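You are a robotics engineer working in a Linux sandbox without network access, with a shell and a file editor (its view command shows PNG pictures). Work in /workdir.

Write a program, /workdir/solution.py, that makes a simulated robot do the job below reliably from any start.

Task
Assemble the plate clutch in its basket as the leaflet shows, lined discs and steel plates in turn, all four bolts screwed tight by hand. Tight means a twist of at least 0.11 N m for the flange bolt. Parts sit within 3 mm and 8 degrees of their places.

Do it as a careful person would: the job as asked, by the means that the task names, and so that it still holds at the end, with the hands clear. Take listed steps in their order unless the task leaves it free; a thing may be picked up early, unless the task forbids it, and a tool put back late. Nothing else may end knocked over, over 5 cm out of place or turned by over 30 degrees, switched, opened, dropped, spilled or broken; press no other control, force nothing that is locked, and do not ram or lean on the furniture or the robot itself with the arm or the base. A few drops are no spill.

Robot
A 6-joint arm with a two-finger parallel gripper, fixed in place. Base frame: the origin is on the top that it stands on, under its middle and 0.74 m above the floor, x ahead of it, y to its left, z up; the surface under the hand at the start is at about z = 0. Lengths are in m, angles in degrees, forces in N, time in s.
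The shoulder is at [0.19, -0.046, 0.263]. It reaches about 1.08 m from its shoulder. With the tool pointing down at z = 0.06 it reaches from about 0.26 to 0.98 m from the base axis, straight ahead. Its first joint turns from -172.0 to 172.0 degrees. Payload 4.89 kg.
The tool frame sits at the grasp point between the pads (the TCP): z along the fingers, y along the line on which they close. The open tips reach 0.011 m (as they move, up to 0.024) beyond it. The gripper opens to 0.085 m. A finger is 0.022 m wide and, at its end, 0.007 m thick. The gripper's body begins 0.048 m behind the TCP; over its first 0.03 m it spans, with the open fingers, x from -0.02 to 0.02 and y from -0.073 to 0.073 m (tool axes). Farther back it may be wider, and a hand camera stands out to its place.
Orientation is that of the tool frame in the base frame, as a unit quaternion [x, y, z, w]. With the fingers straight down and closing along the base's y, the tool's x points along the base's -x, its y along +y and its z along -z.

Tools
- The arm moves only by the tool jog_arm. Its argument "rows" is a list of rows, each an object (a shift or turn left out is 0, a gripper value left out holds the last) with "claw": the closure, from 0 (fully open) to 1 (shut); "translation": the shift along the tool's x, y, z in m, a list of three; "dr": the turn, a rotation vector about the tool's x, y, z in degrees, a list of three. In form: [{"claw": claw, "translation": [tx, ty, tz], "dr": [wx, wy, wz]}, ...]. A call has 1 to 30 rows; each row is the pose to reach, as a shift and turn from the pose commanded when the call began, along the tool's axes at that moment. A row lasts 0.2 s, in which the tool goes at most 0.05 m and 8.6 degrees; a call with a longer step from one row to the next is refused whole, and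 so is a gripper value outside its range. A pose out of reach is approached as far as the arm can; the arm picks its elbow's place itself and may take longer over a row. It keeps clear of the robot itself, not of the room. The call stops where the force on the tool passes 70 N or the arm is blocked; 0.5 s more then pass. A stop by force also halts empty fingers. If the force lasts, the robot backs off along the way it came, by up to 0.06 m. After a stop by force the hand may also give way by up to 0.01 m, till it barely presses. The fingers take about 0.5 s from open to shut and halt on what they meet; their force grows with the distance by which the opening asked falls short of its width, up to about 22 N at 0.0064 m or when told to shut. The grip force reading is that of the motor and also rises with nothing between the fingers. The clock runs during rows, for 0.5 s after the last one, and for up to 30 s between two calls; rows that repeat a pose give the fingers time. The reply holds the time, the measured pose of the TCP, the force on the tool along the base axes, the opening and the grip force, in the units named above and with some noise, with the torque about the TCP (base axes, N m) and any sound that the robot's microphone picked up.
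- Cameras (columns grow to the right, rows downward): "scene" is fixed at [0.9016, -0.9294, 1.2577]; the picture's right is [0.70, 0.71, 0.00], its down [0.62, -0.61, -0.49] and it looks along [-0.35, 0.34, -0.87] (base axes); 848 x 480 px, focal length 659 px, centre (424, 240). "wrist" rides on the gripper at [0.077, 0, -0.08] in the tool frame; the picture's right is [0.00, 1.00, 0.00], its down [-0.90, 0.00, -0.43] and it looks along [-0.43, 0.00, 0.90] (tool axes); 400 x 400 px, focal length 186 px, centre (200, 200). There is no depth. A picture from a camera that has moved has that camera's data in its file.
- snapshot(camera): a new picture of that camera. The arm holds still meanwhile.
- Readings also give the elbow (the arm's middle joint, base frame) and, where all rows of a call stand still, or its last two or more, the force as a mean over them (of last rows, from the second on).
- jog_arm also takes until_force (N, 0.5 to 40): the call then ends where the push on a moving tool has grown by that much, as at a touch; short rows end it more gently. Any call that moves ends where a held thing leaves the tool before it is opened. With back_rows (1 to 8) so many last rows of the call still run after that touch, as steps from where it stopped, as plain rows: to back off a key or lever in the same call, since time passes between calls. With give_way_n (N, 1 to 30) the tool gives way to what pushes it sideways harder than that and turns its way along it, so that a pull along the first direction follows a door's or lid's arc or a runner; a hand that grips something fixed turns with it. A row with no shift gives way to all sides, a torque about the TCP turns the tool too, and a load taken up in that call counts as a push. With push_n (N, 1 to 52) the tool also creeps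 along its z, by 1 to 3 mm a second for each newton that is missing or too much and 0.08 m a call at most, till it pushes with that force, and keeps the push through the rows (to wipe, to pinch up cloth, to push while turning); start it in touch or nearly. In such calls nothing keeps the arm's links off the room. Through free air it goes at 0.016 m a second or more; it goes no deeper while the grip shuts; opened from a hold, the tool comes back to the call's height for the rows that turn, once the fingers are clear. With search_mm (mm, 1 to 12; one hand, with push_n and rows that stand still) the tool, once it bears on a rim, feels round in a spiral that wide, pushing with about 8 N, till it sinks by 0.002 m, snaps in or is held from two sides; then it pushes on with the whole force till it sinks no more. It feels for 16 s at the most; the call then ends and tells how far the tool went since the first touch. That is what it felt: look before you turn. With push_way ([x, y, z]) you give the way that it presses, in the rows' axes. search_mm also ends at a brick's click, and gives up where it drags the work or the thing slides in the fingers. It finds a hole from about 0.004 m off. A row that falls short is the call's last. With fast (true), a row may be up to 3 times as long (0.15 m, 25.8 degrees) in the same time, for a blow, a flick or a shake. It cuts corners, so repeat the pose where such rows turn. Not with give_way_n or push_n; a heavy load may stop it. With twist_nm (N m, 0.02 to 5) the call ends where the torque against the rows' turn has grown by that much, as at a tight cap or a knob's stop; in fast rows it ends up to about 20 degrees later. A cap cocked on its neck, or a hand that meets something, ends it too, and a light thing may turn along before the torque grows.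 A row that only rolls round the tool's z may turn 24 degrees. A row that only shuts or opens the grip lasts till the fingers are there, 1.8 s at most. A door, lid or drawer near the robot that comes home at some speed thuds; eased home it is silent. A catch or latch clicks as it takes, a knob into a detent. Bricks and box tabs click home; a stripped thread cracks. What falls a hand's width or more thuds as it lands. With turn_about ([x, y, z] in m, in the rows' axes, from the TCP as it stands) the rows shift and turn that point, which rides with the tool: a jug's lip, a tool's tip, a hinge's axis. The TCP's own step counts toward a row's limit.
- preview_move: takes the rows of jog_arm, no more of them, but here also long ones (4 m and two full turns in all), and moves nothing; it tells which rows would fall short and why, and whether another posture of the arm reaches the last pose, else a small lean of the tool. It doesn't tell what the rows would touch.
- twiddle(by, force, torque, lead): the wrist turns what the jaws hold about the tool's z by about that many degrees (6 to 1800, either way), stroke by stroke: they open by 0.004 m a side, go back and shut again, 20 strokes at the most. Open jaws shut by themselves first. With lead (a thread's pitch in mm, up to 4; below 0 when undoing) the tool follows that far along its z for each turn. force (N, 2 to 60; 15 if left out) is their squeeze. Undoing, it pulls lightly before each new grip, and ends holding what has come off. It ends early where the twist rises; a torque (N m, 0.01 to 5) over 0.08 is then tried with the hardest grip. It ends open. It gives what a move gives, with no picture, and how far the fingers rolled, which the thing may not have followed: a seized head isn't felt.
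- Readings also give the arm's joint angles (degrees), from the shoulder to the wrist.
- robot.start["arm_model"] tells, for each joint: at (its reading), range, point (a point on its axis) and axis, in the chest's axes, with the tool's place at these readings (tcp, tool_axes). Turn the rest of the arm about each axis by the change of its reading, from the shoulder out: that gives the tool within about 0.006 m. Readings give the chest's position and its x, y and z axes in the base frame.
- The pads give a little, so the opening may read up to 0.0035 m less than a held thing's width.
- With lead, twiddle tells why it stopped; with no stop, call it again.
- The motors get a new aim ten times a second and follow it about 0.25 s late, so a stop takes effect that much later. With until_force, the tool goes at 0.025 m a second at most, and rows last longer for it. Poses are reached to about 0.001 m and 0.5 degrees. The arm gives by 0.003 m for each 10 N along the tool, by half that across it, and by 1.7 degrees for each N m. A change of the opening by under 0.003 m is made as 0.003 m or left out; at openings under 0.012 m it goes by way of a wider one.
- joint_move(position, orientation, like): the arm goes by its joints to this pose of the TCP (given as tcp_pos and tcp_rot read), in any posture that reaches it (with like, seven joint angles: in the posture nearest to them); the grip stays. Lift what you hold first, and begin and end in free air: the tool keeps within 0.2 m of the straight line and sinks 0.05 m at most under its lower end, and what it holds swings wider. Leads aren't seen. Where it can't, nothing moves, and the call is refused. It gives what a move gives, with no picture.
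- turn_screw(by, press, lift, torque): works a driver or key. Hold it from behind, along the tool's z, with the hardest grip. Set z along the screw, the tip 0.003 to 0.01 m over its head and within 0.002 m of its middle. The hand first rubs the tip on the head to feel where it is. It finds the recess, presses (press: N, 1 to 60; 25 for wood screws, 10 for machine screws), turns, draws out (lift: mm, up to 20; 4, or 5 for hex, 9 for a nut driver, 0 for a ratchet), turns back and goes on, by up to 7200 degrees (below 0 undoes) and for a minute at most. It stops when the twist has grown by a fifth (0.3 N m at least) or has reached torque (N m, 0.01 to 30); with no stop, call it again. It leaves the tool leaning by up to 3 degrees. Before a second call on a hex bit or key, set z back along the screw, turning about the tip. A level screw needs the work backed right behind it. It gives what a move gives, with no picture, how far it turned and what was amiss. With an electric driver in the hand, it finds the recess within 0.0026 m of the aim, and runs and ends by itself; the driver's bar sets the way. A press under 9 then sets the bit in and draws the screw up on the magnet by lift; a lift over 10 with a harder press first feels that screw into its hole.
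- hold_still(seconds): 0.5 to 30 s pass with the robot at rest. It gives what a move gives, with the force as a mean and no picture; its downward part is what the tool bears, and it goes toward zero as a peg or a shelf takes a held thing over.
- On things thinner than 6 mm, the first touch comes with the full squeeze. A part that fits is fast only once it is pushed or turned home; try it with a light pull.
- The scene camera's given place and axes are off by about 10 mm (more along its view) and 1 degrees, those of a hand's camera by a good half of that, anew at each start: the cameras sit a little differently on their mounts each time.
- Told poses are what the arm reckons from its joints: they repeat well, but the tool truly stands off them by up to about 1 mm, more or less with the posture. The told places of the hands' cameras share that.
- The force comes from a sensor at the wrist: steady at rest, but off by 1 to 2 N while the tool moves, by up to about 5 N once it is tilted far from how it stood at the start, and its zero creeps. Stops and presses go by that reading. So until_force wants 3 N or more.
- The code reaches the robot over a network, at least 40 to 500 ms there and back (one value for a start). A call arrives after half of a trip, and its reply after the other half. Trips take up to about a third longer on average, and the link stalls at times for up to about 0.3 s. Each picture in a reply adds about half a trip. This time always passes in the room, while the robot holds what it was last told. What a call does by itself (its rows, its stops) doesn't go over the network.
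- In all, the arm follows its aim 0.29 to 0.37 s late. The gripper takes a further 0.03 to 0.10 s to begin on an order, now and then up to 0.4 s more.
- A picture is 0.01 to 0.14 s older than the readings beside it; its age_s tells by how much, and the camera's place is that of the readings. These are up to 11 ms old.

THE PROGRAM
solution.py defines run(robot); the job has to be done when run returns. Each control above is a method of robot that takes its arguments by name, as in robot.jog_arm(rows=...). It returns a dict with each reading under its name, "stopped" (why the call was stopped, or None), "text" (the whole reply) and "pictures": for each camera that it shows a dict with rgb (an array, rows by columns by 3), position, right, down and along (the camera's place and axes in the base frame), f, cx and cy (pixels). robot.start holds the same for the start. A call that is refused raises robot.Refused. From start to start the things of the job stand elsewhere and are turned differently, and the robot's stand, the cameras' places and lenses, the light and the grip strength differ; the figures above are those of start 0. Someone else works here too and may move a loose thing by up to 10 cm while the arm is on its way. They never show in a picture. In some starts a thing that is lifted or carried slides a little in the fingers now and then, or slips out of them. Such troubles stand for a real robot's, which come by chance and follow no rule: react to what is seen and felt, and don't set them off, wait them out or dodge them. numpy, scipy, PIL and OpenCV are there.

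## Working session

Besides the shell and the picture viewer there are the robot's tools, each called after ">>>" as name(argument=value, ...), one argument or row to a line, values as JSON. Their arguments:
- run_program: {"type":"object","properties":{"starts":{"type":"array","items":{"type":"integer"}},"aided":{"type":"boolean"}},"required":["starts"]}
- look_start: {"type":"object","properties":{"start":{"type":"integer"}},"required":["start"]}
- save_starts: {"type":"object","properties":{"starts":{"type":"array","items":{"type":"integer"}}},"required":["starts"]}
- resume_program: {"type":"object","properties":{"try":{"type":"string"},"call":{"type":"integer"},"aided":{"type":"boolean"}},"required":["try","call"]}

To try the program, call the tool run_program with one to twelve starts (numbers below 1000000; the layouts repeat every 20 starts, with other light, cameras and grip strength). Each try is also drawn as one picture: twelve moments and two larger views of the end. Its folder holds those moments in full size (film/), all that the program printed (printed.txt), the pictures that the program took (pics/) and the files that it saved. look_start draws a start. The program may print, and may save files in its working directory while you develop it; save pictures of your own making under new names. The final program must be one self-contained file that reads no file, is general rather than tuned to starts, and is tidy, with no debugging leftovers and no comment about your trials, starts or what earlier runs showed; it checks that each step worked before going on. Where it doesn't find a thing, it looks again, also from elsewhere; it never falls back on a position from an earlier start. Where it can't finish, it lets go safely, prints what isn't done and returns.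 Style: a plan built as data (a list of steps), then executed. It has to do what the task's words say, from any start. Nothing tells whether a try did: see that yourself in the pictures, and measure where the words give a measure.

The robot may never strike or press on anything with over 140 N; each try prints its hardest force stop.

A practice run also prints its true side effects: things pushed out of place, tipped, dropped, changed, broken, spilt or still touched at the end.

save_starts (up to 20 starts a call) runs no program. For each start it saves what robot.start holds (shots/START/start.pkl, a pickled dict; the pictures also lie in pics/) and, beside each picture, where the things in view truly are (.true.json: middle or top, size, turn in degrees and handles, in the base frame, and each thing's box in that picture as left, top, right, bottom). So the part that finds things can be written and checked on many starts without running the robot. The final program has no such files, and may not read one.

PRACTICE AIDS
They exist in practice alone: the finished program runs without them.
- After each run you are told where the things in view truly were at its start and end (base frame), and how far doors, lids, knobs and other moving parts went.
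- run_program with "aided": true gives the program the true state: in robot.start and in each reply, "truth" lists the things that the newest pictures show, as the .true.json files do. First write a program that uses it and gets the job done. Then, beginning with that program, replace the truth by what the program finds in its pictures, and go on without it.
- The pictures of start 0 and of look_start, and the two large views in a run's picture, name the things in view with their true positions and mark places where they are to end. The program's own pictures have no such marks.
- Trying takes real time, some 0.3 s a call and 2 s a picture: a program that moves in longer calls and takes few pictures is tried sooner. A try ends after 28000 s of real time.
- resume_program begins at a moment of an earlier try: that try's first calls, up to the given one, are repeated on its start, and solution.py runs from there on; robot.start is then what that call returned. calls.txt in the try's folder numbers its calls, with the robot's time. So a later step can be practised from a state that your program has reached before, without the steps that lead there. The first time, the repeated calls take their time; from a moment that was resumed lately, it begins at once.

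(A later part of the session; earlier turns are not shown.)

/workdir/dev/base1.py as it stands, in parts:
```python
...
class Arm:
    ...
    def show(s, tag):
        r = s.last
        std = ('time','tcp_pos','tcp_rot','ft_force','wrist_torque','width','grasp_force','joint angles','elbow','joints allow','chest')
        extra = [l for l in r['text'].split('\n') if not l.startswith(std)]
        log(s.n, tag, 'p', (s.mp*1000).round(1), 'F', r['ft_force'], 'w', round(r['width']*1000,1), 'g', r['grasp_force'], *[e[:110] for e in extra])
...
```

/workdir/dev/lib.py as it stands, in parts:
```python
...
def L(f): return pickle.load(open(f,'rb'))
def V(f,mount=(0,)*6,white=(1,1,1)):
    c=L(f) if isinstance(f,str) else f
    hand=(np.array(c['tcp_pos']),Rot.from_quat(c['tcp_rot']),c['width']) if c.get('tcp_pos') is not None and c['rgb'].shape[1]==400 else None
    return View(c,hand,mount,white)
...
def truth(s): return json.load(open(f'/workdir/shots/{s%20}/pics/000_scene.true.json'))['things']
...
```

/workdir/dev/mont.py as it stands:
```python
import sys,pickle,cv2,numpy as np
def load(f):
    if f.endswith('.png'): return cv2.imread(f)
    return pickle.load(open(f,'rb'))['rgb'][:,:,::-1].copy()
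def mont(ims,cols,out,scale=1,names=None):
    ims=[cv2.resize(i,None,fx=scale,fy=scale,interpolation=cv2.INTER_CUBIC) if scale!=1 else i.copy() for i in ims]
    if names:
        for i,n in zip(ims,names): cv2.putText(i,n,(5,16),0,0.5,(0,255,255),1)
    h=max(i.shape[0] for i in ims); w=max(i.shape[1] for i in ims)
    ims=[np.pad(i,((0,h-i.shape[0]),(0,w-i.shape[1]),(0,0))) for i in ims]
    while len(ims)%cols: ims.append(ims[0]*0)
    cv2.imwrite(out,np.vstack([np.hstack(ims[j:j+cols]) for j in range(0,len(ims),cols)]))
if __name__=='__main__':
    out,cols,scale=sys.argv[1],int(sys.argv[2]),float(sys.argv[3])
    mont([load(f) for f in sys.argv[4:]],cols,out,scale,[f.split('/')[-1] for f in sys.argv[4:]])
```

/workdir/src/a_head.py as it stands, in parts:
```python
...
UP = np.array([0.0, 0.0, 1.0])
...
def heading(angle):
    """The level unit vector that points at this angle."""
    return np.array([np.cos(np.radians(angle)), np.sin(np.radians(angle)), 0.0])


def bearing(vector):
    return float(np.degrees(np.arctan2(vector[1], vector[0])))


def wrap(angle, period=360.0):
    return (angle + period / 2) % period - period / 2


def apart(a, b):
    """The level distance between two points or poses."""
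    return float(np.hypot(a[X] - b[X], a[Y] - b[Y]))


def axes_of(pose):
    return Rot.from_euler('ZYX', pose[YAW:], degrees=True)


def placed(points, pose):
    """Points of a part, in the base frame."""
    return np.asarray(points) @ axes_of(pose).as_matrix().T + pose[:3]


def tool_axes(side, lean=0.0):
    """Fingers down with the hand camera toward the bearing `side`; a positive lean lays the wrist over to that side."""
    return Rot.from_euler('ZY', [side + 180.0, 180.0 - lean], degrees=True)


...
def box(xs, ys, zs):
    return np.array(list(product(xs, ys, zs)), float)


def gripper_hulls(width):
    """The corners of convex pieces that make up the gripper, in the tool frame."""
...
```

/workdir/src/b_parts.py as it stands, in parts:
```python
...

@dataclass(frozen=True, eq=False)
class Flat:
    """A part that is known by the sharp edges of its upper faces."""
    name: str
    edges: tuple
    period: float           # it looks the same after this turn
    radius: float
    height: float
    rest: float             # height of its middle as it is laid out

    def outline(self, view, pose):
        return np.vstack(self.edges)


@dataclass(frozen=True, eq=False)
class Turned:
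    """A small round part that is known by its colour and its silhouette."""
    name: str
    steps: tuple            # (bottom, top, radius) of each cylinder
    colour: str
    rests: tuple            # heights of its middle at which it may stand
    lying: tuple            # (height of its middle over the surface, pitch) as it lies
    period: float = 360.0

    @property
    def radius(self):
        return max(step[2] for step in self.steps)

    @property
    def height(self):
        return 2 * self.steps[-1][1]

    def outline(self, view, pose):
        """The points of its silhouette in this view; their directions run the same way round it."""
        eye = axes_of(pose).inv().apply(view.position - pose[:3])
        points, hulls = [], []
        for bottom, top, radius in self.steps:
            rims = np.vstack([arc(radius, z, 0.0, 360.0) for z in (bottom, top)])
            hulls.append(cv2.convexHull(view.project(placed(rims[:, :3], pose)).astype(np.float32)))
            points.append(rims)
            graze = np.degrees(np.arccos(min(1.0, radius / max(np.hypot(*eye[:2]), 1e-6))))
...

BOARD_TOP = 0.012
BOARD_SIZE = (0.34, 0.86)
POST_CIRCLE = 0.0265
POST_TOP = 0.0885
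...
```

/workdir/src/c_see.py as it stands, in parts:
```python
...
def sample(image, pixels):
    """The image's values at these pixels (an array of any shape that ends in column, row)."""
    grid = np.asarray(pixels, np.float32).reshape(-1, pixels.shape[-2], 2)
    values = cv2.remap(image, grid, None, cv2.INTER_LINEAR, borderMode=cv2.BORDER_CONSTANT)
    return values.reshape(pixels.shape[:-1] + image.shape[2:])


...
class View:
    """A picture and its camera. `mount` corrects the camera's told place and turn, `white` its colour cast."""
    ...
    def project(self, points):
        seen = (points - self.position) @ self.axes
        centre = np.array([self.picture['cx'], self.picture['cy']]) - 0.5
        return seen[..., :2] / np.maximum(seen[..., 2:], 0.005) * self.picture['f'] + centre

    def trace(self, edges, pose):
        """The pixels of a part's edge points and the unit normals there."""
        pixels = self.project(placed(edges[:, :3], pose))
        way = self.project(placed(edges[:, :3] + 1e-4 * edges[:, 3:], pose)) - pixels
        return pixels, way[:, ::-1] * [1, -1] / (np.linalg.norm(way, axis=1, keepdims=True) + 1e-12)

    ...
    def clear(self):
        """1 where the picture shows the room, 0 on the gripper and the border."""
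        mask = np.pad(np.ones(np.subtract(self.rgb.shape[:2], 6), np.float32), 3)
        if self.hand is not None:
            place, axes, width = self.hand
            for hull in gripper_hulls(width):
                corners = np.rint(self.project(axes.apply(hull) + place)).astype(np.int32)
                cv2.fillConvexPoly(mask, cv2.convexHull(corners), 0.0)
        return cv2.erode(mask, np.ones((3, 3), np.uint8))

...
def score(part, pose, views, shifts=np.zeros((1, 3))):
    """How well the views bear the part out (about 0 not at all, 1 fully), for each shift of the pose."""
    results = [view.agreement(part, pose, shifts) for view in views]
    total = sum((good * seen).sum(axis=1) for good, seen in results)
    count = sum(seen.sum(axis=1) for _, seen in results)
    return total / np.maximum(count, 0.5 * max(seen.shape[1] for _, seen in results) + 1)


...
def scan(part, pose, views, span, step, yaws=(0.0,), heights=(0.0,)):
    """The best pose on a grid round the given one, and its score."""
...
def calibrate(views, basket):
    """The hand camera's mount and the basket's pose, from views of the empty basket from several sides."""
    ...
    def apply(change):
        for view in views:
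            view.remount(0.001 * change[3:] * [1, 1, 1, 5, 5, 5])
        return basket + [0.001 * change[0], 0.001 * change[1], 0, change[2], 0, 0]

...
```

```bash
cd /workdir; cat > dev/t2.py <<'E'
from lib import *
for f in sorted(glob.glob('runs/008_start14/*.pkl'))+sorted(glob.glob('runs/008_start6/*.pkl')):
    c=L(f)
    if c['rgb'].shape[1]!=400: continue
    R=Rot.from_quat(c['tcp_rot']); print(f, (R.inv().apply(np.array(c['position'])-c['tcp_pos'])*1000).round(2), c.get('age_s'), c['f'], R.inv().apply(c['along']).round(4))
print(c.keys())
s=L('shots/0/start.pkl'); print(s.keys()); print(s['arm_model']); print(s['text'])
E
python3 dev/t2.py; grep -h -i -A3 "fall short\|in reach" runs/*/log.txt | head -30
```

```text
runs/008_start14/bolt.pkl [ 76.94   0.67 -79.45] 0.073 186.5 [-0.4304 -0.0008  0.9027]
runs/008_start14/c0.pkl [ 76.7  -0.3 -79.7] 0.082 186.5 [-0.4295  0.0001  0.9031]
runs/008_start14/c1.pkl [ 76.5   -0.32 -79.  ] 0.082 186.5 [-0.4303  0.0009  0.9027]
runs/008_start14/c2.pkl [ 76.74   0.38 -79.46] 0.072 186.5 [-0.4296  0.0014  0.903 ]
runs/008_start14/c3.pkl [ 76.84   0.33 -79.06] 0.084 186.5 [-0.43    0.0006  0.9029]
runs/008_start14/c4.pkl [ 77.15   1.52 -79.04] 0.076 186.5 [-0.4314 -0.0019  0.9021]
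runs/008_start14/centre.pkl [ 76.9    0.61 -79.  ] 0.069 186.5 [-0.4293 -0.0001  0.9032]
runs/008_start14/cover.pkl [ 76.86   0.35 -79.75] 0.066 186.5 [-0.43   -0.0001  0.9028]
runs/008_start14/disc.pkl [ 76.96   0.47 -79.45] 0.088 186.5 [-0.4307 -0.0002  0.9024]
runs/008_start14/o0.pkl [ 77.16   0.98 -79.24] 0.088 186.5 [-0.4307 -0.0027  0.9024]
runs/008_start14/o1.pkl [ 77.1    0.29 -79.3 ] 0.072 186.5 [-0.4301  0.0012  0.9028]
runs/008_start14/piece.pkl [ 76.92   0.65 -79.56] 0.08 186.5 [-0.4292  0.0011  0.9032]
runs/008_start14/plate.pkl [ 77.16   0.77 -79.24] 0.09 186.5 [-0.4308 -0.0008  0.9024]
runs/008_start14/spring.pkl [ 76.86   0.49 -79.25] 0.098 186.5 [-0.4305  0.0007  0.9026]
runs/008_start14/washer.pkl [ 76.8    0.61 -79.2 ] 0.085 186.5 [-0.4295 -0.0005  0.903 ]
runs/008_start6/bolt.pkl [ 77.     0.25 -79.5 ] 0.031 186.5 [-0.4271  0.      0.9041]
runs/008_start6/c0.pkl [ 76.84  -0.1  -79.35] 0.048 186.5 [-0.4315 -0.0015  0.9021]
runs/008_start6/c1.pkl [ 76.59   0.08 -79.31] 0.036 186.5 [-0.43    0.0038  0.9028]
runs/008_start6/c2.pkl [ 77.14   0.24 -79.06] 0.047 186.5 [-0.4285  0.0006  0.9036]
runs/008_start6/c3.pkl [ 76.98   0.49 -79.21] 0.031 186.5 [-0.427   0.0006  0.9043]
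runs/008_start6/c4.pkl [ 77.2    0.97 -79.1 ] 0.047 186.5 [-0.429  -0.0025  0.9033]
runs/008_start6/centre.pkl [ 76.7    0.71 -79.4 ] 0.026 186.5 [-0.4272 -0.0011  0.9041]
runs/008_start6/cover.pkl [ 77.     0.35 -79.4 ] 0.031 186.5 [-0.4267 -0.0002  0.9043]
runs/008_start6/disc.pkl [ 77.16   0.45 -79.25] 0.031 186.5 [-0.4286 -0.0001  0.9034]
runs/008_start6/o0.pkl [ 77.04   1.17 -79.45] 0.04 186.5 [-0.4272 -0.0027  0.9042]
runs/008_start6/o1.pkl [ 76.86   0.39 -79.55] 0.032 186.5 [-0.4288 -0.0013  0.9033]
runs/008_start6/piece.pkl [ 77.1    0.61 -79.5 ] 0.048 186.5 [-0.4267 -0.0009  0.9044]
runs/008_start6/plate.pkl [ 77.16   0.25 -79.24] 0.034 186.5 [-0.4272 -0.002   0.9041]
runs/008_start6/spring.pkl [ 76.77   0.2  -79.42] 0.056 186.5 [-0.4271 -0.0008  0.9042]
runs/008_start6/washer.pkl [ 76.8    0.61 -79.6 ] 0.04 186.5 [-0.4268 -0.0012  0.9044]
dict_keys(['position', 'right', 'down', 'along', 'f', 'cx', 'cy', 'age_s', 'rgb', 'tcp_pos', 'tcp_rot', 'width', 'truth'])
dict_keys(['stopped', 'text', 'time', 'tcp_pos', 'tcp_rot', 'ft_force', 'wrist_torque', 'width', 'grasp_force', 'joint angles', 'elbow', 'chest position', 'chest axes', 'pictures', 'arm_model'])
{'at': [-109.44, 9.82, 0.0, 92.17, 102.02, 89.99, -109.4], 'range': [[-170.0, 170.0], [-95.0, 112.0], [0.0, 0.0], [2.0, 164.0], [-66.0, 273.0], [-170.0, 170.0], [-175.0, 175.0]], 'point': [[0.06, 0.0, 0.0], [0.1901, -0.0459, 0.0], [0.1901, -0.0459, 0.0], [0.0425, -0.0707, 0.4188], [-0.0851, -0.4323, 0.3373], [0.0346, -0.4746, 0.3373], [0.0013, -0.5689, 0.2374]], 'axis': [[0.0, 0.0, 1.0], [0.943, -0.3328, 0.0], [0.0, 0.0, 0.0], [0.943, -0.3328, 0.0], [-0.943, 0.3328, 0.0], [0.3328, 0.943, -0.0005], [-0.0001, -0.0005, -1.0]], 'slides': [False, False, False, False, False, False, False], 'tcp': [0.0013, -0.569, 0.0953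], 'tool_axes': [[-1.0, 0.0006, 0.0001], [0.0006, 1.0, -0.0005], [-0.0001, -0.0005, -1.0]]}
time: 0.0
tcp_pos: [0.0011, -0.5689, 0.3584]
tcp_rot: [0.0, 1.0, 0.0, 0.0]
ft_force: [0.0, 0.0, 0.0]
wrist_torque: [0.0, 0.0, 0.0]
width: 0.0851
grasp_force: 0.0
joint angles: [-109.4, 9.8, 0.0, 92.2, 102.0, 90.0, -109.4]
elbow: [0.0421, -0.071, 0.6819]
chest position: [0.0, 0.0001, 0.263]
chest axes: [[1.0, 0.0, 0.0], [0.0, 1.0, 0.0], [0.0, 0.0, 1.0]]
[ 0.287 -0.06 ] 0 -180 0 would fall short: row 2 (row 2: the arm would meet the robot's body; short by 0.088 m and 0.0 degrees; another posture of the arm reaches the last pose)
[ 0.287 -0.06 ] 0 -90 0 would fall short: row 2 (row 2: the arm would meet the robot's body; short by 0.088 m and 0.0 degrees; another posture of the arm reaches the last pose)
[ 0.287 -0.06 ] 0 0 0 would fall short: row 1, 2 (row 1: joint 6 at its end (1 is at the shoulder); short by 0.0 m and 139.0 degrees; another posture of the arm reaches the last pose)
[ 0.287 -0.06 ] 0 90 0 would fall short: row 1, 2 (row 1: joint 6 at its end (1 is at the shoulder); short by 0.0 m and 49.0 degrees; another posture of the arm reaches the last pose)
[ 0.287 -0.06 ] 0.052 -90 0 would fall short: row 2 (row 2: the arm would meet the robot's body; short by 0.092 m and 0.0 degrees; another posture of the arm reaches the last pose)
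[ 0.287 -0.06 ] 0.052 -180 0 would fall short: row 2 (row 2: the arm would meet the robot's body; short by 0.092 m and 0.0 degrees; another posture of the arm reaches the last pose)
[ 0.287 -0.06 ] 0 -180 10 would fall short: row 1, 2 (row 1: the arm would meet the robot's body; short by 0.0 m and 10.0 degrees; another posture of the arm reaches the last pose)
[ 0.287 -0.06 ] 0 -180 -10 would fall short: row 2 (row 2: the arm would meet the robot's body; short by 0.008 m and 0.0 degrees; no clear posture reaches the last pose from here; it does with the tool turned by [15.0, 0.0, -3.0] degrees about the base axes)
[ 0.287 -0.06 ] 0.052 -180 10 would fall short: row 1, 2 (row 1: the arm would meet the robot's body; short by 0.0 m and 10.0 degrees; another posture of the arm reaches the last pose)
[ 0.287 -0.06 ] 0.052 -180 -10 every row is in reach
--
[ 0.237 -0.06 ] 0 -180 0 would fall short: row 2 (row 2: the arm would meet the robot's body; short by 0.097 m and 0.0 degrees; another posture of the arm reaches the last pose)
[ 0.237 -0.06 ] 0 -90 0 would fall short: row 2 (row 2: the arm would meet the robot's body; short by 0.097 m and 0.0 degrees; another posture of the arm reaches the last pose)
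[ 0.237 -0.06 ] 0 0 0 would fall short: row 1, 2 (row 1: the arm would meet the robot's body; short by 0.0 m and 81.0 degrees; another posture of the arm reaches the last pose)
[ 0.237 -0.06 ] 0 90 0 would fall short: row 1, 2 (row 1: joint 6 at its end (1 is at the shoulder); short by 0.001 m and 34.0 degrees; another posture of the arm reaches the last pose)
[ 0.237 -0.06 ] 0.052 -90 0 would fall short: row 2 (row 2: the arm would meet the robot's body; short by 0.099 m and 0.0 degrees; no clear posture reaches the last pose from here; it does with the tool turned by [0.0, 15.0, 0.0] degrees about the base axes)
[ 0.237 -0.06 ] 0.052 -180 0 would fall short: row 2 (row 2: the arm would meet the robot's body; short by 0.099 m and 0.0 degrees; no clear posture reaches the last pose from here; it does with the tool turned by [15.0, 0.0, 0.0] degrees about the base axes)
[ 0.237 -0.06 ] 0 -180 10 would fall short: row 1, 2 (row 1: the arm would meet the robot's body; short by 0.0 m and 10.0 degrees; no clear posture reaches the last pose from here; it does with the tool turned by [15.0, 0.0, 3.0] degrees about the base axes)
[ 0.237 -0.06 ] 0 -180 -10 would fall short: row 2 (row 2: the arm would meet the robot's body; short by 0.056 m and 0.0 degrees; another posture of the arm reaches the last pose)
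[ 0.237 -0.06 ] 0.052 -180 10 would fall short: row 1, 2 (row 1: the arm would meet the robot's body; short by 0.0 m and 10.0 degrees; another posture of the arm reaches the last pose)
[ 0.237 -0.06 ] 0.052 -180 -10 every row is in reach
--
[ 0.337 -0.01 ] 0 -180 0 would fall short: row 2 (row 2: the arm would meet the robot's body; short by 0.014 m and 0.0 degrees; no clear posture reaches the last pose from here; it does with the tool turned by [15.0, 0.0, 0.0] degrees about the base axes)
[ 0.337 -0.01 ] 0 -90 0 would fall short: row 2 (row 2: the arm would meet the robot's body; short by 0.014 m and 0.0 degrees; no clear posture reaches the last pose from here; it does with the tool turned by [0.0, 15.0, 0.0] degrees about the base axes)
[ 0.337 -0.01 ] 0 0 0 would fall short: row 2 (row 2: the arm would meet the robot's body; short by 0.014 m and 0.0 degrees; no clear posture reaches the last pose from here; it does with the tool turned by [-11.0, 11.0, 0.0] degrees about the base axes)
[ 0.337 -0.01 ] 0 90 0 would fall short: row 1, 2 (row 1: joint 6 at its end (1 is at the shoulder); short by 0.001 m and 65.0 degrees; no clear posture reaches the last pose from here; it does with the tool turned by [0.0, -15.0, 0.0] degrees about the base axes)
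[ 0.337 -0.01 ] 0.052 -90 0 every row is in reach
[ 0.337 -0.01 ] 0.052 -180 0 every row is in reach
[ 0.337 -0.01 ] 0 -180 10 would fall short: row 2 (row 2: the arm would meet the robot's body; short by 0.089 m and 1.0 degrees; another posture of the arm reaches the last pose)
[ 0.337 -0.01 ] 0 -180 -10 every row is in reach
```

```bash
cd /workdir; python3 - <<'E'
s=open('src/a_head.py').read()
s=s.replace('''def tool_axes(side, lean=0.0):
    """Fingers down with the hand camera toward the bearing `side`; a positive lean lays the wrist over to that side."""
    return Rot.from_euler('ZY', [side + 180.0, 180.0 - lean], degrees=True)
''','''@dataclass(frozen=True, eq=False)
class Frame:
    """The place and axes of the tool or of a part."""
    place: np.ndarray
    axes: Rot

    @staticmethod
    def of(pose):
        return Frame(np.array(pose[:3], float), axes_of(pose))

    @staticmethod
    def tool(place, side, lean=0.0):
        """Fingers down, the hand camera toward the bearing `side`; a positive lean lays the wrist over to that side."""
        return Frame(np.array(place, float), Rot.from_euler('ZY', [side + 180.0, 180.0 - lean], degrees=True))

    @property
    def pose(self):
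        (xx, _, _), (xy, _, _), (xz, yz, zz) = self.axes.as_matrix()
        return np.append(self.place, np.degrees([np.arctan2(xy, xx), np.arctan2(-xz, np.hypot(xx, xy)),
                                                 np.arctan2(yz, zz)]))

    @property
    def side(self):
        return bearing(self.axes.apply([0, 1, 0])) + 90.0

    def __mul__(self, other):
        return Frame(self.apply(other.place), self.axes * other.axes)

    def inv(self):
        return Frame(-self.axes.inv().apply(self.place), self.axes.inv())

    def apply(self, points):
        return self.axes.apply(points) + self.place

    def shifted(self, shift):
        return Frame(self.place + shift, self.axes)

    def at_height(self, z):
        return self.shifted((z - self.place[Z]) * UP)

    def turned(self, angle):
        return Frame(self.place, Rot.from_euler('z', angle, degrees=True) * self.axes)

    def toward(self, other, share):
        return Frame(self.place + share * (other.place - self.place),
                     self.axes * Rot.from_rotvec(share * (self.axes.inv() * other.axes).as_rotvec()))

    def angle_to(self, other):
        return float(np.degrees((self.axes.inv() * other.axes).magnitude()))
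''')
open('src/a_head.py','w').write(s)
s=open('src/c_see.py').read()
s=s.replace('''            place, axes, width = self.hand
            for hull in gripper_hulls(width):
                corners = np.rint(self.project(axes.apply(hull) + place)).astype(np.int32)''','''            tool, width = self.hand
            for hull in gripper_hulls(width):
                corners = np.rint(self.project(tool.apply(hull))).astype(np.int32)''')
s=s.replace('''    def trace(self, edges, pose):''','''    def ground(self, pixels, z):
        """The points at height z that these pixels show."""
        flat = (np.asarray(pixels, float) + 0.5 - [self.picture['cx'], self.picture['cy']]) / self.picture['f']
        rays = np.concatenate([flat, np.ones_like(flat[..., :1])], axis=-1) @ self.axes.T
        return self.position + rays * (z - self.position[Z]) / rays[..., 2:]

    def trace(self, edges, pose):''')
s=s.rstrip('\n')+'''


def find_board(view):
    """The basket's rough pose, its yaw being the board's: a wooden oblong on green with a red plate under the basket."""
    step = 0.008
    xs, ys = np.arange(-0.4, 1.2, step), np.arange(-1.2, 1.2, step)
    pixels = view.project(box(xs, ys, (BOARD_TOP,)).reshape(len(xs), len(ys), 3))
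    red, green, _ = np.moveaxis(sample(cv2.GaussianBlur(view.rgb, (0, 0), 1.0), pixels), -1, 0)
    ruddy = (red - green) / (red + green + 10) * sample(view.clear, pixels)
    wood, paint = np.clip(ruddy / 0.1, -1, 1), np.clip((ruddy - 0.2) / 0.1, 0, 1)
    ticks = np.arange(-70, 71) * step
    best = (-np.inf, None)
    for yaw in np.arange(0.0, 360.0, 2.0):
        local = axes_of([0, 0, 0, yaw, 0, 0]).inv().apply(box(ticks, ticks, (0,))).reshape(len(ticks), -1, 3)
        outside = BOARD.outside(local)
        inner, border = (outside < 0) & (outside > -0.03), (outside > 0) & (outside < 0.03)
        plate = (abs(local).max(axis=-1) < 0.08) & (np.linalg.norm(local, axis=-1) > 0.06)
        scores = (cv2.filter2D(wood, -1, (inner / inner.sum() - border / border.sum()) / 2)
                  + cv2.filter2D(paint, -1, plate / plate.sum()))
        i, j = np.unravel_index(scores.argmax(), scores.shape)
        if scores[i, j] > best[0]:
            best = (float(scores[i, j]), np.array([xs[i], ys[j], 0.0, wrap(yaw), 0.0, 0.0]))
    return best[1], best[0]


'''
open('src/c_see.py','w').write(s)
s=open('src/b_parts.py').read()
s=s.replace('''BOARD_TOP = 0.012
BOARD_SIZE = (0.34, 0.86)
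''','''@dataclass(frozen=True)
class Oblong:
    """A level rectangle round the basket's axis, along the board's axes."""
    xs: tuple
    ys: tuple

    def outside(self, points):
        """How far these points lie outside it (below 0 inside)."""
        x, y = points[..., X], points[..., Y]
        return np.max([self.xs[0] - x, x - self.xs[1], self.ys[0] - y, y - self.ys[1]], axis=0)


BOARD = Oblong((-0.092, 0.248), (-0.415, 0.445))
BOARD_TOP = 0.012
''')
open('src/b_parts.py','w').write(s)
s=open('dev/lib.py').read()
s=s.replace("hand=(np.array(c['tcp_pos']),Rot.from_quat(c['tcp_rot']),c['width'])","hand=(Frame(np.array(c['tcp_pos']),Rot.from_quat(c['tcp_rot'])),c['width'])")
open('dev/lib.py','w').write(s)
E
cat > dev/t2.py <<'E'
from lib import *
import time
for s in sorted(map(int,os.listdir('shots'))):
    c=L(f'shots/{s}/start.pkl'); t=time.time()
    w=[t for t in truth(s) if t['name']=='lined disc']; o=np.array(w[0]['centre'][:2])+[0.010,0.211]
    p,sc=find_board(View(c['pictures']['scene'])); print(s,((p[:2]-o)*1000).round(),p[3],round(sc,2),round(time.time()-t,2),end=' | ')
for s in (6,10,14,16):
  for k in ('o0','o1'):
    p,sc=find_board(V(f'runs/008_start{s}/{k}.pkl')); print(s,k,p,sc)
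E
python3 dev/t2.py
```

```text
0 [-3. 13.] 0.0 0.94 4.1 | 1 [ 7. -1.] 0.0 1.14 4.11 | 2 [-1.  7.] 0.0 1.02 3.5 | 3 [ -9. -25.] 0.0 1.05 3.52 | 4 [-27.  -1.] 0.0 1.11 3.49 | 5 [-27. -17.] 0.0 1.03 3.51 | 6 [-17. -17.] 0.0 1.03 3.55 | 7 [13. -9.] 0.0 0.99 3.56 | 8 [ -19. -657.] -180.0 0.9 3.57 | 9 [-17.  -9.] 0.0 1.27 3.58 | 10 [-9.  7.] 0.0 0.93 3.61 | 11 [ 5. 37.] 0.0 0.92 3.55 | 12 [  7. -33.] 0.0 1.08 3.6 | 13 [-27. -11.] 0.0 1.02 3.79 | 14 [ 1. -1.] 0.0 0.99 3.42 | 15 [-11. -11.] 0.0 0.95 3.23 | 16 [-11. -27.] 0.0 0.89 3.55 | 17 [-103. -609.] -180.0 0.79 3.52 | 18 [  5. -11.] 0.0 0.92 3.7 | 19 [  -7. -657.] -180.0 1.01 3.75 | 20 [  5. -19.] 2.0 0.94 3.81 | 23 [ 15. -25.] 0.0 1.05 3.81 | 26 [ -9. -17.] 0.0 1.12 3.78 | 30 [-17.  -9.] 0.0 1.09 3.71 | 36 [-19.  -3.] 0.0 0.84 3.64 | 56 [-11. -11.] 0.0 0.98 3.61 | 1016 [ 5. -3.] 0.0 1.03 3.62 | 2010 [ -9. -41.] -2.0 1.03 3.61 | 6 o0 [ 0.296 -0.424  0.     0.     0.     0.   ] 0.6107931137084961
6 o1 [ 0.248 -0.96   0.    -8.     0.     0.   ] 0.6097081303596497
10 o0 [ 0.296 -0.424  0.     0.     0.     0.   ] 0.559359073638916
10 o1 [ 0.232 -0.952  0.     0.     0.     0.   ] 0.509173572063446
14 o0 [ 0.24  -0.424  0.     0.     0.     0.   ] 0.5890334248542786
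14 o1 [  0.176  -0.968   0.    -90.      0.      0.   ] 0.5562479496002197
16 o0 [ 0.344 -0.368  0.     0.     0.     0.   ] 0.5629569292068481
16 o1 [   0.288   -0.896    0.    -180.       0.       0.   ] 0.5510791540145874
```

```bash
cd /workdir; python3 - <<'E'
s=open('src/c_see.py').read()
a=s.index('def find_board')
s=s[:a]+'''def find_board(view):
    """The basket's rough pose, its yaw being the board's, and a score: a red plate on a wooden oblong on green."""
    step = 0.008
    xs, ys = np.arange(-0.8, 1.6, step), np.arange(-1.6, 1.6, step)
    pixels = view.project(box(xs, ys, (BOARD_TOP,)).reshape(len(xs), len(ys), 3))
    red, green, blue = np.moveaxis(sample(cv2.GaussianBlur(view.rgb, (0, 0), 1.0), pixels), -1, 0)
    scale = sample(view.clear, pixels) / (red + green + 10)
    wood = np.clip((red - green) * scale / 0.1, -1, 1)
    paint = np.clip(((red - 2 * green + blue) * scale - 0.08) / 0.1, 0, 1)
    ticks = np.arange(-70, 71) * step
    grid = box(ticks, ticks, (0,)).reshape(len(ticks), -1, 3)
    radius = np.linalg.norm(grid, axis=-1)
    rim, middle = (radius > 0.06) & (radius < 0.09), radius < 0.035
    plate = cv2.filter2D(paint, -1, rim / rim.sum() - middle / middle.sum())
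    best = (-np.inf, None)
    for yaw in np.arange(0.0, 360.0, 2.0):
        outside = BOARD.outside(grid @ Rot.from_euler('z', yaw, degrees=True).as_matrix())
        inner, border = (outside < 0) & (outside > -0.03), (outside > 0) & (outside < 0.03)
        scores = np.sqrt(np.maximum(cv2.filter2D(wood, -1, inner / inner.sum() - border / border.sum()), 0)
                         * np.maximum(plate, 0))
        i, j = np.unravel_index(scores.argmax(), scores.shape)
        if scores[i, j] > best[0]:
            best = (float(scores[i, j]), np.array([xs[i], ys[j], 0.0, wrap(yaw), 0.0, 0.0]))
    return best[1], best[0]


'''
open('src/c_see.py','w').write(s)
E
python3 dev/t2.py
```

```text
0 [-3. 13.] 0.0 0.64 2.03 | 1 [ 7. -9.] 0.0 0.7 1.93 | 2 [-1. -1.] 0.0 0.65 1.83 | 3 [ -9. -17.] 0.0 0.61 1.7 | 4 [-27.  -9.] 0.0 0.69 1.71 | 5 [-27.  -9.] 0.0 0.63 1.72 | 6 [-17. -17.] 0.0 0.63 1.69 | 7 [13. -9.] 0.0 0.65 1.7 | 8 [-3. -9.] 0.0 0.57 1.71 | 9 [-17. -17.] 0.0 0.79 1.7 | 10 [-9.  7.] 0.0 0.58 1.7 | 11 [ 5. 37.] 0.0 0.56 1.7 | 12 [  7. -25.] 0.0 0.62 2.0 | 13 [-27.  -3.] 0.0 0.64 2.06 | 14 [ 1. -1.] 0.0 0.69 2.03 | 15 [-11. -11.] 0.0 0.6 2.04 | 16 [-11. -19.] 0.0 0.65 2.03 | 17 [ 9. -1.] 2.0 0.6 2.02 | 18 [ 5. -3.] 0.0 0.58 2.03 | 19 [ 17. -25.] 0.0 0.59 2.03 | 20 [  5. -19.] 2.0 0.62 2.05 | 23 [ 15. -25.] 0.0 0.68 2.07 | 26 [ -9. -17.] 0.0 0.67 2.07 | 30 [-17.  -9.] 0.0 0.64 2.05 | 36 [-19.   5.] 0.0 0.58 2.04 | 56 [-11.  -3.] 0.0 0.62 2.07 | 1016 [ 5. -3.] 0.0 0.66 2.05 | 2010 [ -9. -33.] -2.0 0.67 1.63 | 6 o0 [ 0.296 -0.424  0.     0.     0.     0.   ] 0.3897491693496704
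6 o1 [ 0.296 -0.424  0.     0.     0.     0.   ] 0.34038490056991577
10 o0 [ 0.296 -0.432  0.     0.     0.     0.   ] 0.3469747006893158
10 o1 [ 0.296 -0.424  0.     0.     0.     0.   ] 0.2982056140899658
14 o0 [ 0.24  -0.424  0.     0.     0.     0.   ] 0.3676213026046753
14 o1 [ 0.24  -0.424  0.     0.     0.     0.   ] 0.3482095003128052
16 o0 [ 0.344 -0.368  0.     0.     0.     0.   ] 0.3493333160877228
16 o1 [ 0.344 -0.36   0.     0.     0.     0.   ] 0.28310224413871765
```

```bash
cd /workdir; head -c 1200 runs/015_start0/calls.txt; echo; ls runs/015_start0/pics | head; cat runs/015_start0/pics/$(ls runs/015_start0/pics | grep json | head -1); grep -h -o "stopped[^|]*" runs/*/log.txt | sort | uniq -c | sort -rn | head -20; grep -h "out of reach" runs/*/log.txt | head -3; sed -n 1,200p runs/008_start14/solution.py | sed -n '/^def run/,$p'
```

```text
1 2.5 s jog_arm
2 5.5 s jog_arm
3 7.9 s jog_arm
4 8.9 s jog_arm
5 10.0 s jog_arm
6 11.0 s jog_arm
7 11.1 s snapshot
8 14.3 s jog_arm
9 15.4 s jog_arm
10 16.4 s jog_arm
11 17.4 s jog_arm
12 17.5 s snapshot
13 20.0 s jog_arm
14 22.0 s jog_arm
15 23.1 s jog_arm
16 24.1 s jog_arm
17 25.1 s jog_arm
18 25.2 s snapshot
19 26.2 s jog_arm
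20 27.3 s jog_arm
21 28.3 s jog_arm
22 29.3 s jog_arm
23 30.8 s jog_arm
24 30.8 s snapshot
25 31.9 s jog_arm
26 33.7 s jog_arm
27 34.7 s jog_arm
28 35.8 s jog_arm
29 36.8 s jog_arm
30 37.8 s jog_arm
31 38.8 s jog_arm
32 39.9 s jog_arm
33 40.9 s jog_arm
34 41.0 s snapshot
35 42.5 s jog_arm
36 42.5 s snapshot
37 43.4 s jog_arm
38 44.8 s jog_arm
39 45.9 s jog_arm
40 46.9 s jog_arm
41 47.9 s jog_arm
42 49.0 s jog_arm
43 49.0 s snapshot
44 50.8 s jog_arm
45 51.9 s jog_arm
46 52.9 s jog_arm
47 53.9 s jog_arm
48 55.0 s jog_arm
49 55.0 s snapshot
50 57.9 s jog_arm
51 59.3 s jog_arm
52 59.4 s snapshot
53 61.8 s jog_arm
54 63.6 s jog_arm
55 64.7 s jog_arm
56 65.7 s jog_arm
57 66.7 s jog_arm
58 67.8 s jog_arm
59 68.8 s jog_arm
60 69.9 s jog_arm
61 70.9 s jog_arm
62 71.0 s snapshot
63 72.9 s jog_arm
64 73.0 s snapshot
65 77.7 s jog_arm
66 77.8 s snapshot
67 78.6 s jog
282_wrist.json
282_wrist.png
286_wrist.json
286_wrist.png
288_wrist.json
288_wrist.png
291_wrist.json
291_wrist.png
293_wrist.json
293_wrist.png
{"position": [0.3848, -0.3304, 0.2196], "right": [0.703, -0.7112, -0.0048], "down": [-0.6426, -0.638, 0.4244], "along": [-0.3049, -0.2952, -0.9054], "f": 186.5, "cx": 200.0, "cy": 200.0, "age_s": 0.1}      6 stopped in row 5: it sank and bears again, or is held from two sides; the commanded pose is now the measured o
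      4 stopped in row 7: the force on the tool changed by as much as was asked; the commanded pose now lies on the ro
      3 stopped in row 6: the force on the tool changed by as much as was asked; the commanded pose now lies on the ro
      2 stopped: the twist at the wrist rose to the torque asked for
      2 stopped: it turns too hard, or the strokes slip, at about 0.13 N m
      2 stopped in row 8: the force on the tool changed by as much as was asked; the commanded pose now lies on the row's line, as far along as the tool got
      2 stopped in row 4: the force on the tool changed by as much as was asked; the commanded pose now lies on the ro
      1 stopped in row 8: the torque grew by the amount asked; the commanded pose is now the measured one
      1 stopped in row 7: the force on the tool changed by as much as was asked; the commanded pose now lies on the row's line, as far along as the tool got
      1 stopped in row 5: the force on the tool changed by as much as was asked; the commanded pose now lies on the row's line, as far along as the tool got
      1 stopped in row 5: it sank and bears again, or is held from two sides; the commanded pose is now the measured one
      1 stopped in row 2: the held thing left the tool; the commanded pose is now the measured one
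      1 stopped in row 25: the force on the tool changed by as much as was asked; the commanded pose now lies on the r
      1 stopped in row 22: the force on the tool changed by as much as was asked; the commanded pose now lies on the r
      1 stopped in row 18: the force on the tool changed by as much as was asked; the commanded pose now lies on the r
      1 stopped in row 13: the force on the tool changed by as much as was asked; the commanded pose now lies on the r
      1 stopped in row 12: the force on the tool changed by as much as was asked; the commanded pose now lies on the r
      1 stopped in row 10: the torque grew by the amount asked; the commanded pose is now the measured one
15 near p [265.3 -94.5 152. ] F [0.0, -0.1, 0.7] w 85.2 g 0.0 out of reach, approached as far as the arm can: row 2 (row 2: the arm would meet the robot's body; short by 0.
def run(robot):
    a = Arm(robot); R0 = down(-179.9)
    T = robot.start['truth']
    W = np.array([t for t in T if t['name'] == 'centre washer'][0]['centre'][:2])
    B = W + [-0.2, -0.035]
    a.go([a.p[0], a.p[1], 0.36])
    a.go([B[0] + 0.03, B[1], 0.33], down(-30))
    a.go([*B, 0.11], down(0)); a.snap('c0')
    a.go([*B, 0.11], down(-90)); a.snap('c1')
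    a.go([*B, 0.11], R0); a.snap('c2')
    a.go([B[0] + 0.03, B[1] - 0.09, 0.17], R0); a.snap('c3')
    a.go([B[0] + 0.03, B[1] + 0.09, 0.17], R0); a.snap('c4')
    a.go([B[0] + 0.03, B[1] + 0.27, 0.2], R0); a.snap('o0')
    P = B + [-0.01, 0.355]
    a.go([P[0] + 0.02, P[1], 0.12], R0, tag='near'); log(a.last['joint angles']); a.snap('plate')
    for dx, yaw, tilt in ((0, -180, 0), (0, -90, 0), (0, 0, 0), (0, 90, 0), (0.052, -90, 0), (0.052, -180, 0), (0, -180, 10), (0, -180, -10), (0.052, -180, 10), (0.052, -180, -10)):
        d = a.R.inv().apply(np.array([P[0] + dx, P[1], 0.034]) - a.p); o = (a.R.inv() * down(yaw + 0.1, tilt)).as_rotvec(degrees=True)
        r = robot.preview_move(rows=[dict(translation=[0,0,0], dr=list(o)), dict(translation=list(d), dr=list(o))])
        log(P, dx, yaw, tilt, r['text'].replace('\n', ' | ')[:400])
    a.go([B[0] + 0.03, B[1] - 0.28, 0.2], R0); a.snap('o1'); a.snap('scene', 'scene')
    seen = set()
    for t in T:
        n = t['name'].split()[-1]
        if n in seen or n == 'plate': continue
        seen.add(n); c = t['centre']
        a.go([c[0], c[1], 0.115], R0, w={'spring': 0.03, 'bolt': 0.03, 'piece': 0.03, 'disc': 0.066}.get(n, 0.05))
        a.go([c[0], c[1], 0.085 if n in ('centre', 'spring', 'piece') else 0.07], R0); a.snap(n); a.go([c[0], c[1], 0.115], R0)
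```

```bash
cd /workdir; cat > src/d_arm.py <<'E'
# ---------------------------------------------------------------- the arm

OPEN = 0.085
CRUISE = 0.165              # the TCP's height for crossing the bench
CAMERA_OFFSET = 0.077
ROW_SHIFT, ROW_TURN, ROW_ROLL = 0.045, 8.2, 23.9
WRIST_LIMIT = 165.0


class Trouble(Exception):
    """Something did not go as planned; the step may be tried again."""


def claw(width):
    return float(np.clip(1 - width / OPEN, 0, 1))


class Arm:
    """Moves the tool through frames given in the base frame, and keeps the latest reading."""

    def __init__(self, robot):
        self.robot, self.reading = robot, robot.start
        self.aim = self.tool

    @property
    def tool(self):
        return Frame(np.array(self.reading['tcp_pos'], float), Rot.from_quat(self.reading['tcp_rot']))

    @property
    def width(self):
        return float(self.reading['width'])

    @property
    def wrist(self):
        return float(self.reading['joint angles'][-1])

    def row(self, frame, width=None):
        change = self.aim.inv() * frame
        row = dict(translation=change.place.tolist(), dr=change.axes.as_rotvec(degrees=True).tolist())
        return row if width is None else dict(row, claw=claw(width))

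    def jog(self, rows, **options):
        """Runs the rows and keeps track of the commanded pose. Returns why they were stopped, if they were."""
        start = self.aim
        end = start * Frame(np.array(rows[-1].get('translation', [0.0] * 3)),
                            Rot.from_rotvec(rows[-1].get('dr', [0.0] * 3), degrees=True))
        self.reading = self.robot.jog_arm(rows=rows, **options)
        stopped, way = self.reading['stopped'], end.place - start.place
        if stopped and "row's line" in self.reading['text']:
            self.aim = start.toward(end, (self.tool.place - start.place) @ way / max(way @ way, 1e-12))
        elif stopped or 'push_n' in options:
            self.aim = self.tool
        elif 'out of reach' in self.reading['text']:
            self.aim = self.tool
            raise Trouble('the arm fell short of a pose')
        else:
            self.aim = end.toward(self.tool, 0.1)
        if stopped and 'left the tool' in stopped:
            raise Trouble('the part slipped out of the fingers')
        return stopped

    def move(self, *stops, width=None, step=ROW_SHIFT, settle=0):
        """Goes through free air by these frames, resting for a row at each corner."""
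        path = [self.aim]
        for stop in stops:
            last = path[-1]
            count = int(np.ceil(max(np.linalg.norm(stop.place - last.place) / step, last.angle_to(stop) / ROW_TURN) - 0.02))
            corner = count > 0 and len(path) > 1 and np.linalg.norm(stop.place - last.place) > 0.002
            path += [last] * corner + [last.toward(stop, (k + 1) / count) for k in range(count)]
        path = (path[1:] or [stops[-1]]) + [stops[-1]] * settle
        while path:
            count = next((k for k, frame in enumerate(path) if k == 30 or self.aim.angle_to(frame) > 170), len(path))
            stopped = self.jog([self.row(frame, width) for frame in path[:count]])
            if stopped:
                raise Trouble(f'the arm was stopped ({stopped})')
            path = path[count:]

    def way_round(self, target):
        """The turn about the vertical that leads to the target within the wrist's range, or None."""
        def shoulder(place):
            arm = place - [0.06, 0, 0]
            return bearing(arm) - np.degrees(np.arcsin(min(1.0, 0.133 / np.hypot(*arm[:2]))))

        def wrist_place(frame):
            return frame.apply([0, 0, -0.24])

        wrist = self.wrist + wrap(shoulder(wrist_place(target)) - shoulder(wrist_place(self.aim)))
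        end = wrap(wrist - (target.side - self.aim.side))
        return wrist - end if abs(end) <= WRIST_LIMIT + 5 else None

    def route(self, target, height=CRUISE):
        """The stops on the way to the target: up, across with the fingers down, and down again."""
        turn = self.way_round(target)
        if turn is None:
            raise Trouble('the wrist cannot turn that far')
        start, end = (frame.at_height(max(frame.place[Z], height)) for frame in (self.aim, target))
        if abs(turn) < 90:
            return [start, end, target]
        upright = Frame.tool(start.place, self.aim.side)
        across = [upright.shifted(share * (end.place - start.place)).turned(share * turn) for share in (1 / 3, 2 / 3, 1)]
        return [start, upright, *across, end, target]

    def travel(self, target, width=None, height=CRUISE):
        """Crosses the bench to the target, changing the opening only once it is up."""
        first, *rest = self.route(target, height)
        if width is not None and self.aim.place[Z] < height - 0.03:
            self.move(first)
        self.move(first, *rest, width=width, settle=1)

    def reaches(self, *frames):
        """Whether the arm can go to the first frame and straight on through the others."""
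        if self.way_round(frames[0]) is None:
            return False
        rows = [self.row(frame) for frame in self.route(frames[0]) + list(frames[1:])]
        return 'fall short' not in self.robot.preview_move(rows=rows)['text']

    def touch(self, target, step, force=3.0):
        """Goes gently toward the target. Returns whether something was met on the way."""
        while True:
            start = self.aim
            count = max(1, int(np.ceil(np.linalg.norm(target.place - start.place) / step)))
            rows = [self.row(start.toward(target, (k + 1) / count)) for k in range(min(count, 30))]
            if self.jog(rows, until_force=force):
                return True
            if count <= 30:
                return False

    def grip(self, *widths):
        for width in widths:
            self.jog([dict(claw=claw(width))] * 2)

    def press(self, force, **options):
        """Presses straight down with this force."""
        self.jog([dict(translation=[0, 0, 0])] * 5, push_n=force, push_way=self.aim.axes.inv().apply(-UP).tolist(),
                 **options)


class Eyes:
    """The hand camera."""

    def __init__(self, arm):
        self.arm, self.mount, self.white = arm, np.zeros(6), np.ones(3)

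    def snap(self):
        picture = self.arm.robot.snapshot(camera='wrist')['pictures']['wrist']
        return View(picture, (self.arm.tool, self.arm.width), self.mount, self.white)

    def look(self, frame, width=None):
        """A picture from this frame of the tool, which has to be clear of everything on the bench."""
        self.arm.travel(frame, width, min(CRUISE, max(frame.place[Z], 0.14)))
        return self.snap()

    def look_down(self, point, height, side=0.0, width=None):
        """A picture with the camera straight over the point and the TCP at this height."""
        return self.look(Frame.tool(point[:3] - CAMERA_OFFSET * heading(side), side).at_height(height), width)

    def find_basket(self):
        """Finds the board from afar, then calibrates the camera's mount and colours on the empty basket."""
        arm = self.arm
        arm.move(arm.aim.at_height(max(arm.aim.place[Z], 0.36)), width=OPEN)
        basket, sureness = find_board(View(arm.robot.start['pictures']['scene']))
        for angle in (0, -45, 45, -90, 90):
            if sureness > 0.25:
                break
            wrist = self.look(Frame.tool(0.45 * heading(angle) + 0.42 * UP, angle + 90.0))
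            scene = View(arm.robot.snapshot(camera='scene')['pictures']['scene'])
            basket, sureness = max(find_board(wrist), find_board(scene), key=lambda found: found[1])
        else:
            raise Trouble('the board with the basket is not to be seen')
        ahead = basket[YAW]
        arm.move(*arm.route(Frame.tool(placed([0.03, 0, 0.33], basket), ahead + 180.0), 0.33))
        views = [self.look(Frame.tool(placed([0.03, 0, 0.21], basket), ahead + 180.0))]
        basket = scan(BASKET, basket, views, 0.06, 0.002, heights=np.arange(-0.012, 0.013, 0.006))[0] * [1, 1, 0, 1, 1, 1]
        for side, back, height in ((180, 0.0, 0.115), (90, 0.0, 0.115), (0, 0.0, 0.115), (0, 0.04, 0.14)):
            frame = Frame.tool(basket[:3] - back * heading(ahead + side) + height * UP, ahead + side)
            arm.move(*arm.route(frame, 0.115), settle=1)
            views.append(self.snap())
        self.mount, basket = calibrate(views, basket)
        if score(BASKET, basket, views)[0] < 0.5:
            raise Trouble('the basket does not look as it should')
        floor = placed(np.vstack([arc(radius, 0.045)[:, :3] for radius in (0.022, 0.028, 0.033)]), basket)
        grey = np.median(np.vstack([sample(view.rgb, view.project(floor)) for view in views[1:]]), axis=0)
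        self.white = grey / grey.mean()
        return basket


E
cat > dev/wrap.py <<'E'


import pickle as _pk, time as _tm
_LOG = open('log.txt', 'w', buffering=1)
_print = print
def log(*a): _print(*a, file=_LOG)
np.set_printoptions(suppress=True, linewidth=200, precision=4)
class Spy:
    def __init__(s, robot):
        s.robot = robot; s.start = robot.start; s.Refused = robot.Refused; s.n = 0; s.last = robot.start
    def __getattr__(s, name):
        def call(**kw):
            s.n += 1
            r = getattr(s.robot, name)(**kw)
            if name == 'snapshot':
                pic = dict(r['pictures'][kw['camera']])
                pic.update({k: s.last[k] for k in ('tcp_pos', 'tcp_rot', 'width')}, truth=r.get('truth'))
                _pk.dump(pic, open(f'p{s.n:03d}.pkl', 'wb')); log(s.n, 'SNAP')
            elif name == 'preview_move': log(s.n, 'preview', r['text'][:150])
            else:
                s.last = r
                std = ('time','tcp_pos','tcp_rot','ft_force','wrist_torque','width','grasp_force','joint angles','elbow','joints allow','chest')
                extra = [l[:70] for l in r['text'].split('\n') if not l.startswith(std)]
                f = Frame(np.array(r['tcp_pos']), Rot.from_quat(r['tcp_rot']))
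                log(s.n, 't%.0f' % r['time'], len(kw.get('rows', [])), *[f'{k}={v}' for k, v in kw.items() if k not in ('rows', 'push_way')], (f.place * 1000).round(1), 's%.0f' % f.side, 'j%.0f' % r['joint angles'][-1], 'F', r['ft_force'], 'Tz', r['wrist_torque'][2], 'w%.1f' % (r['width'] * 1000), 'g', r['grasp_force'], *extra)
            return r
        return call
E
cat > dev/exp.py <<'E'
def run(robot):
    robot = Spy(robot); arm = Arm(robot); eyes = Eyes(arm)
    basket = eyes.find_basket(); log('CAL', eyes.mount, eyes.white, basket)
    n0 = robot.n; views = []
    for x, ys in ((0.03, (-0.3, -0.1, 0.1, 0.3)), (0.2, (0.3, 0.1, -0.1, -0.3))):
        for y in ys: views.append(eyes.look_down(placed([x, y, 0], basket), 0.19, basket[YAW]))
    n1 = robot.n; things = []
    for y in (0.1, -0.1):
        eyes.look_down(placed([0.1, y, 0], basket), 0.14, basket[YAW]); T = robot.robot.snapshot(camera='wrist').get('truth'); robot.n += 1
        for t in T:
            if t['name'] in ('flange bolt', 'push piece', 'blue spring') and all(apart(t['centre'], u['centre']) > 0.005 for u in things): things.append(t)
    pairs = []; seen = set()
    for t in things:
        key = (t['name'], t['tilt'] > 20)
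        if key in seen and not key[1]: continue
        seen.add(key); c = np.array(t['centre']); side = basket[YAW] + (0 if c[1] > basket[1] else 270)
        eyes.look_down(c, 0.14, side, 0.028); a = robot.n
        eyes.look(Frame.tool([*c[:2], 0.085 if apart(c, basket) > 0.1 else 0.11], side)); pairs.append((t, a, robot.n))
    _pk.dump(dict(mount=eyes.mount, white=eyes.white, basket=basket, n0=n0, n1=n1, things=things, pairs=pairs), open('info.pkl', 'wb'))
    arm.move(arm.aim.at_height(0.2))
E
cat src/[a-d]_*.py dev/wrap.py dev/exp.py > solution.py; python3 -c "import solution"
```

```text
(no output)
```

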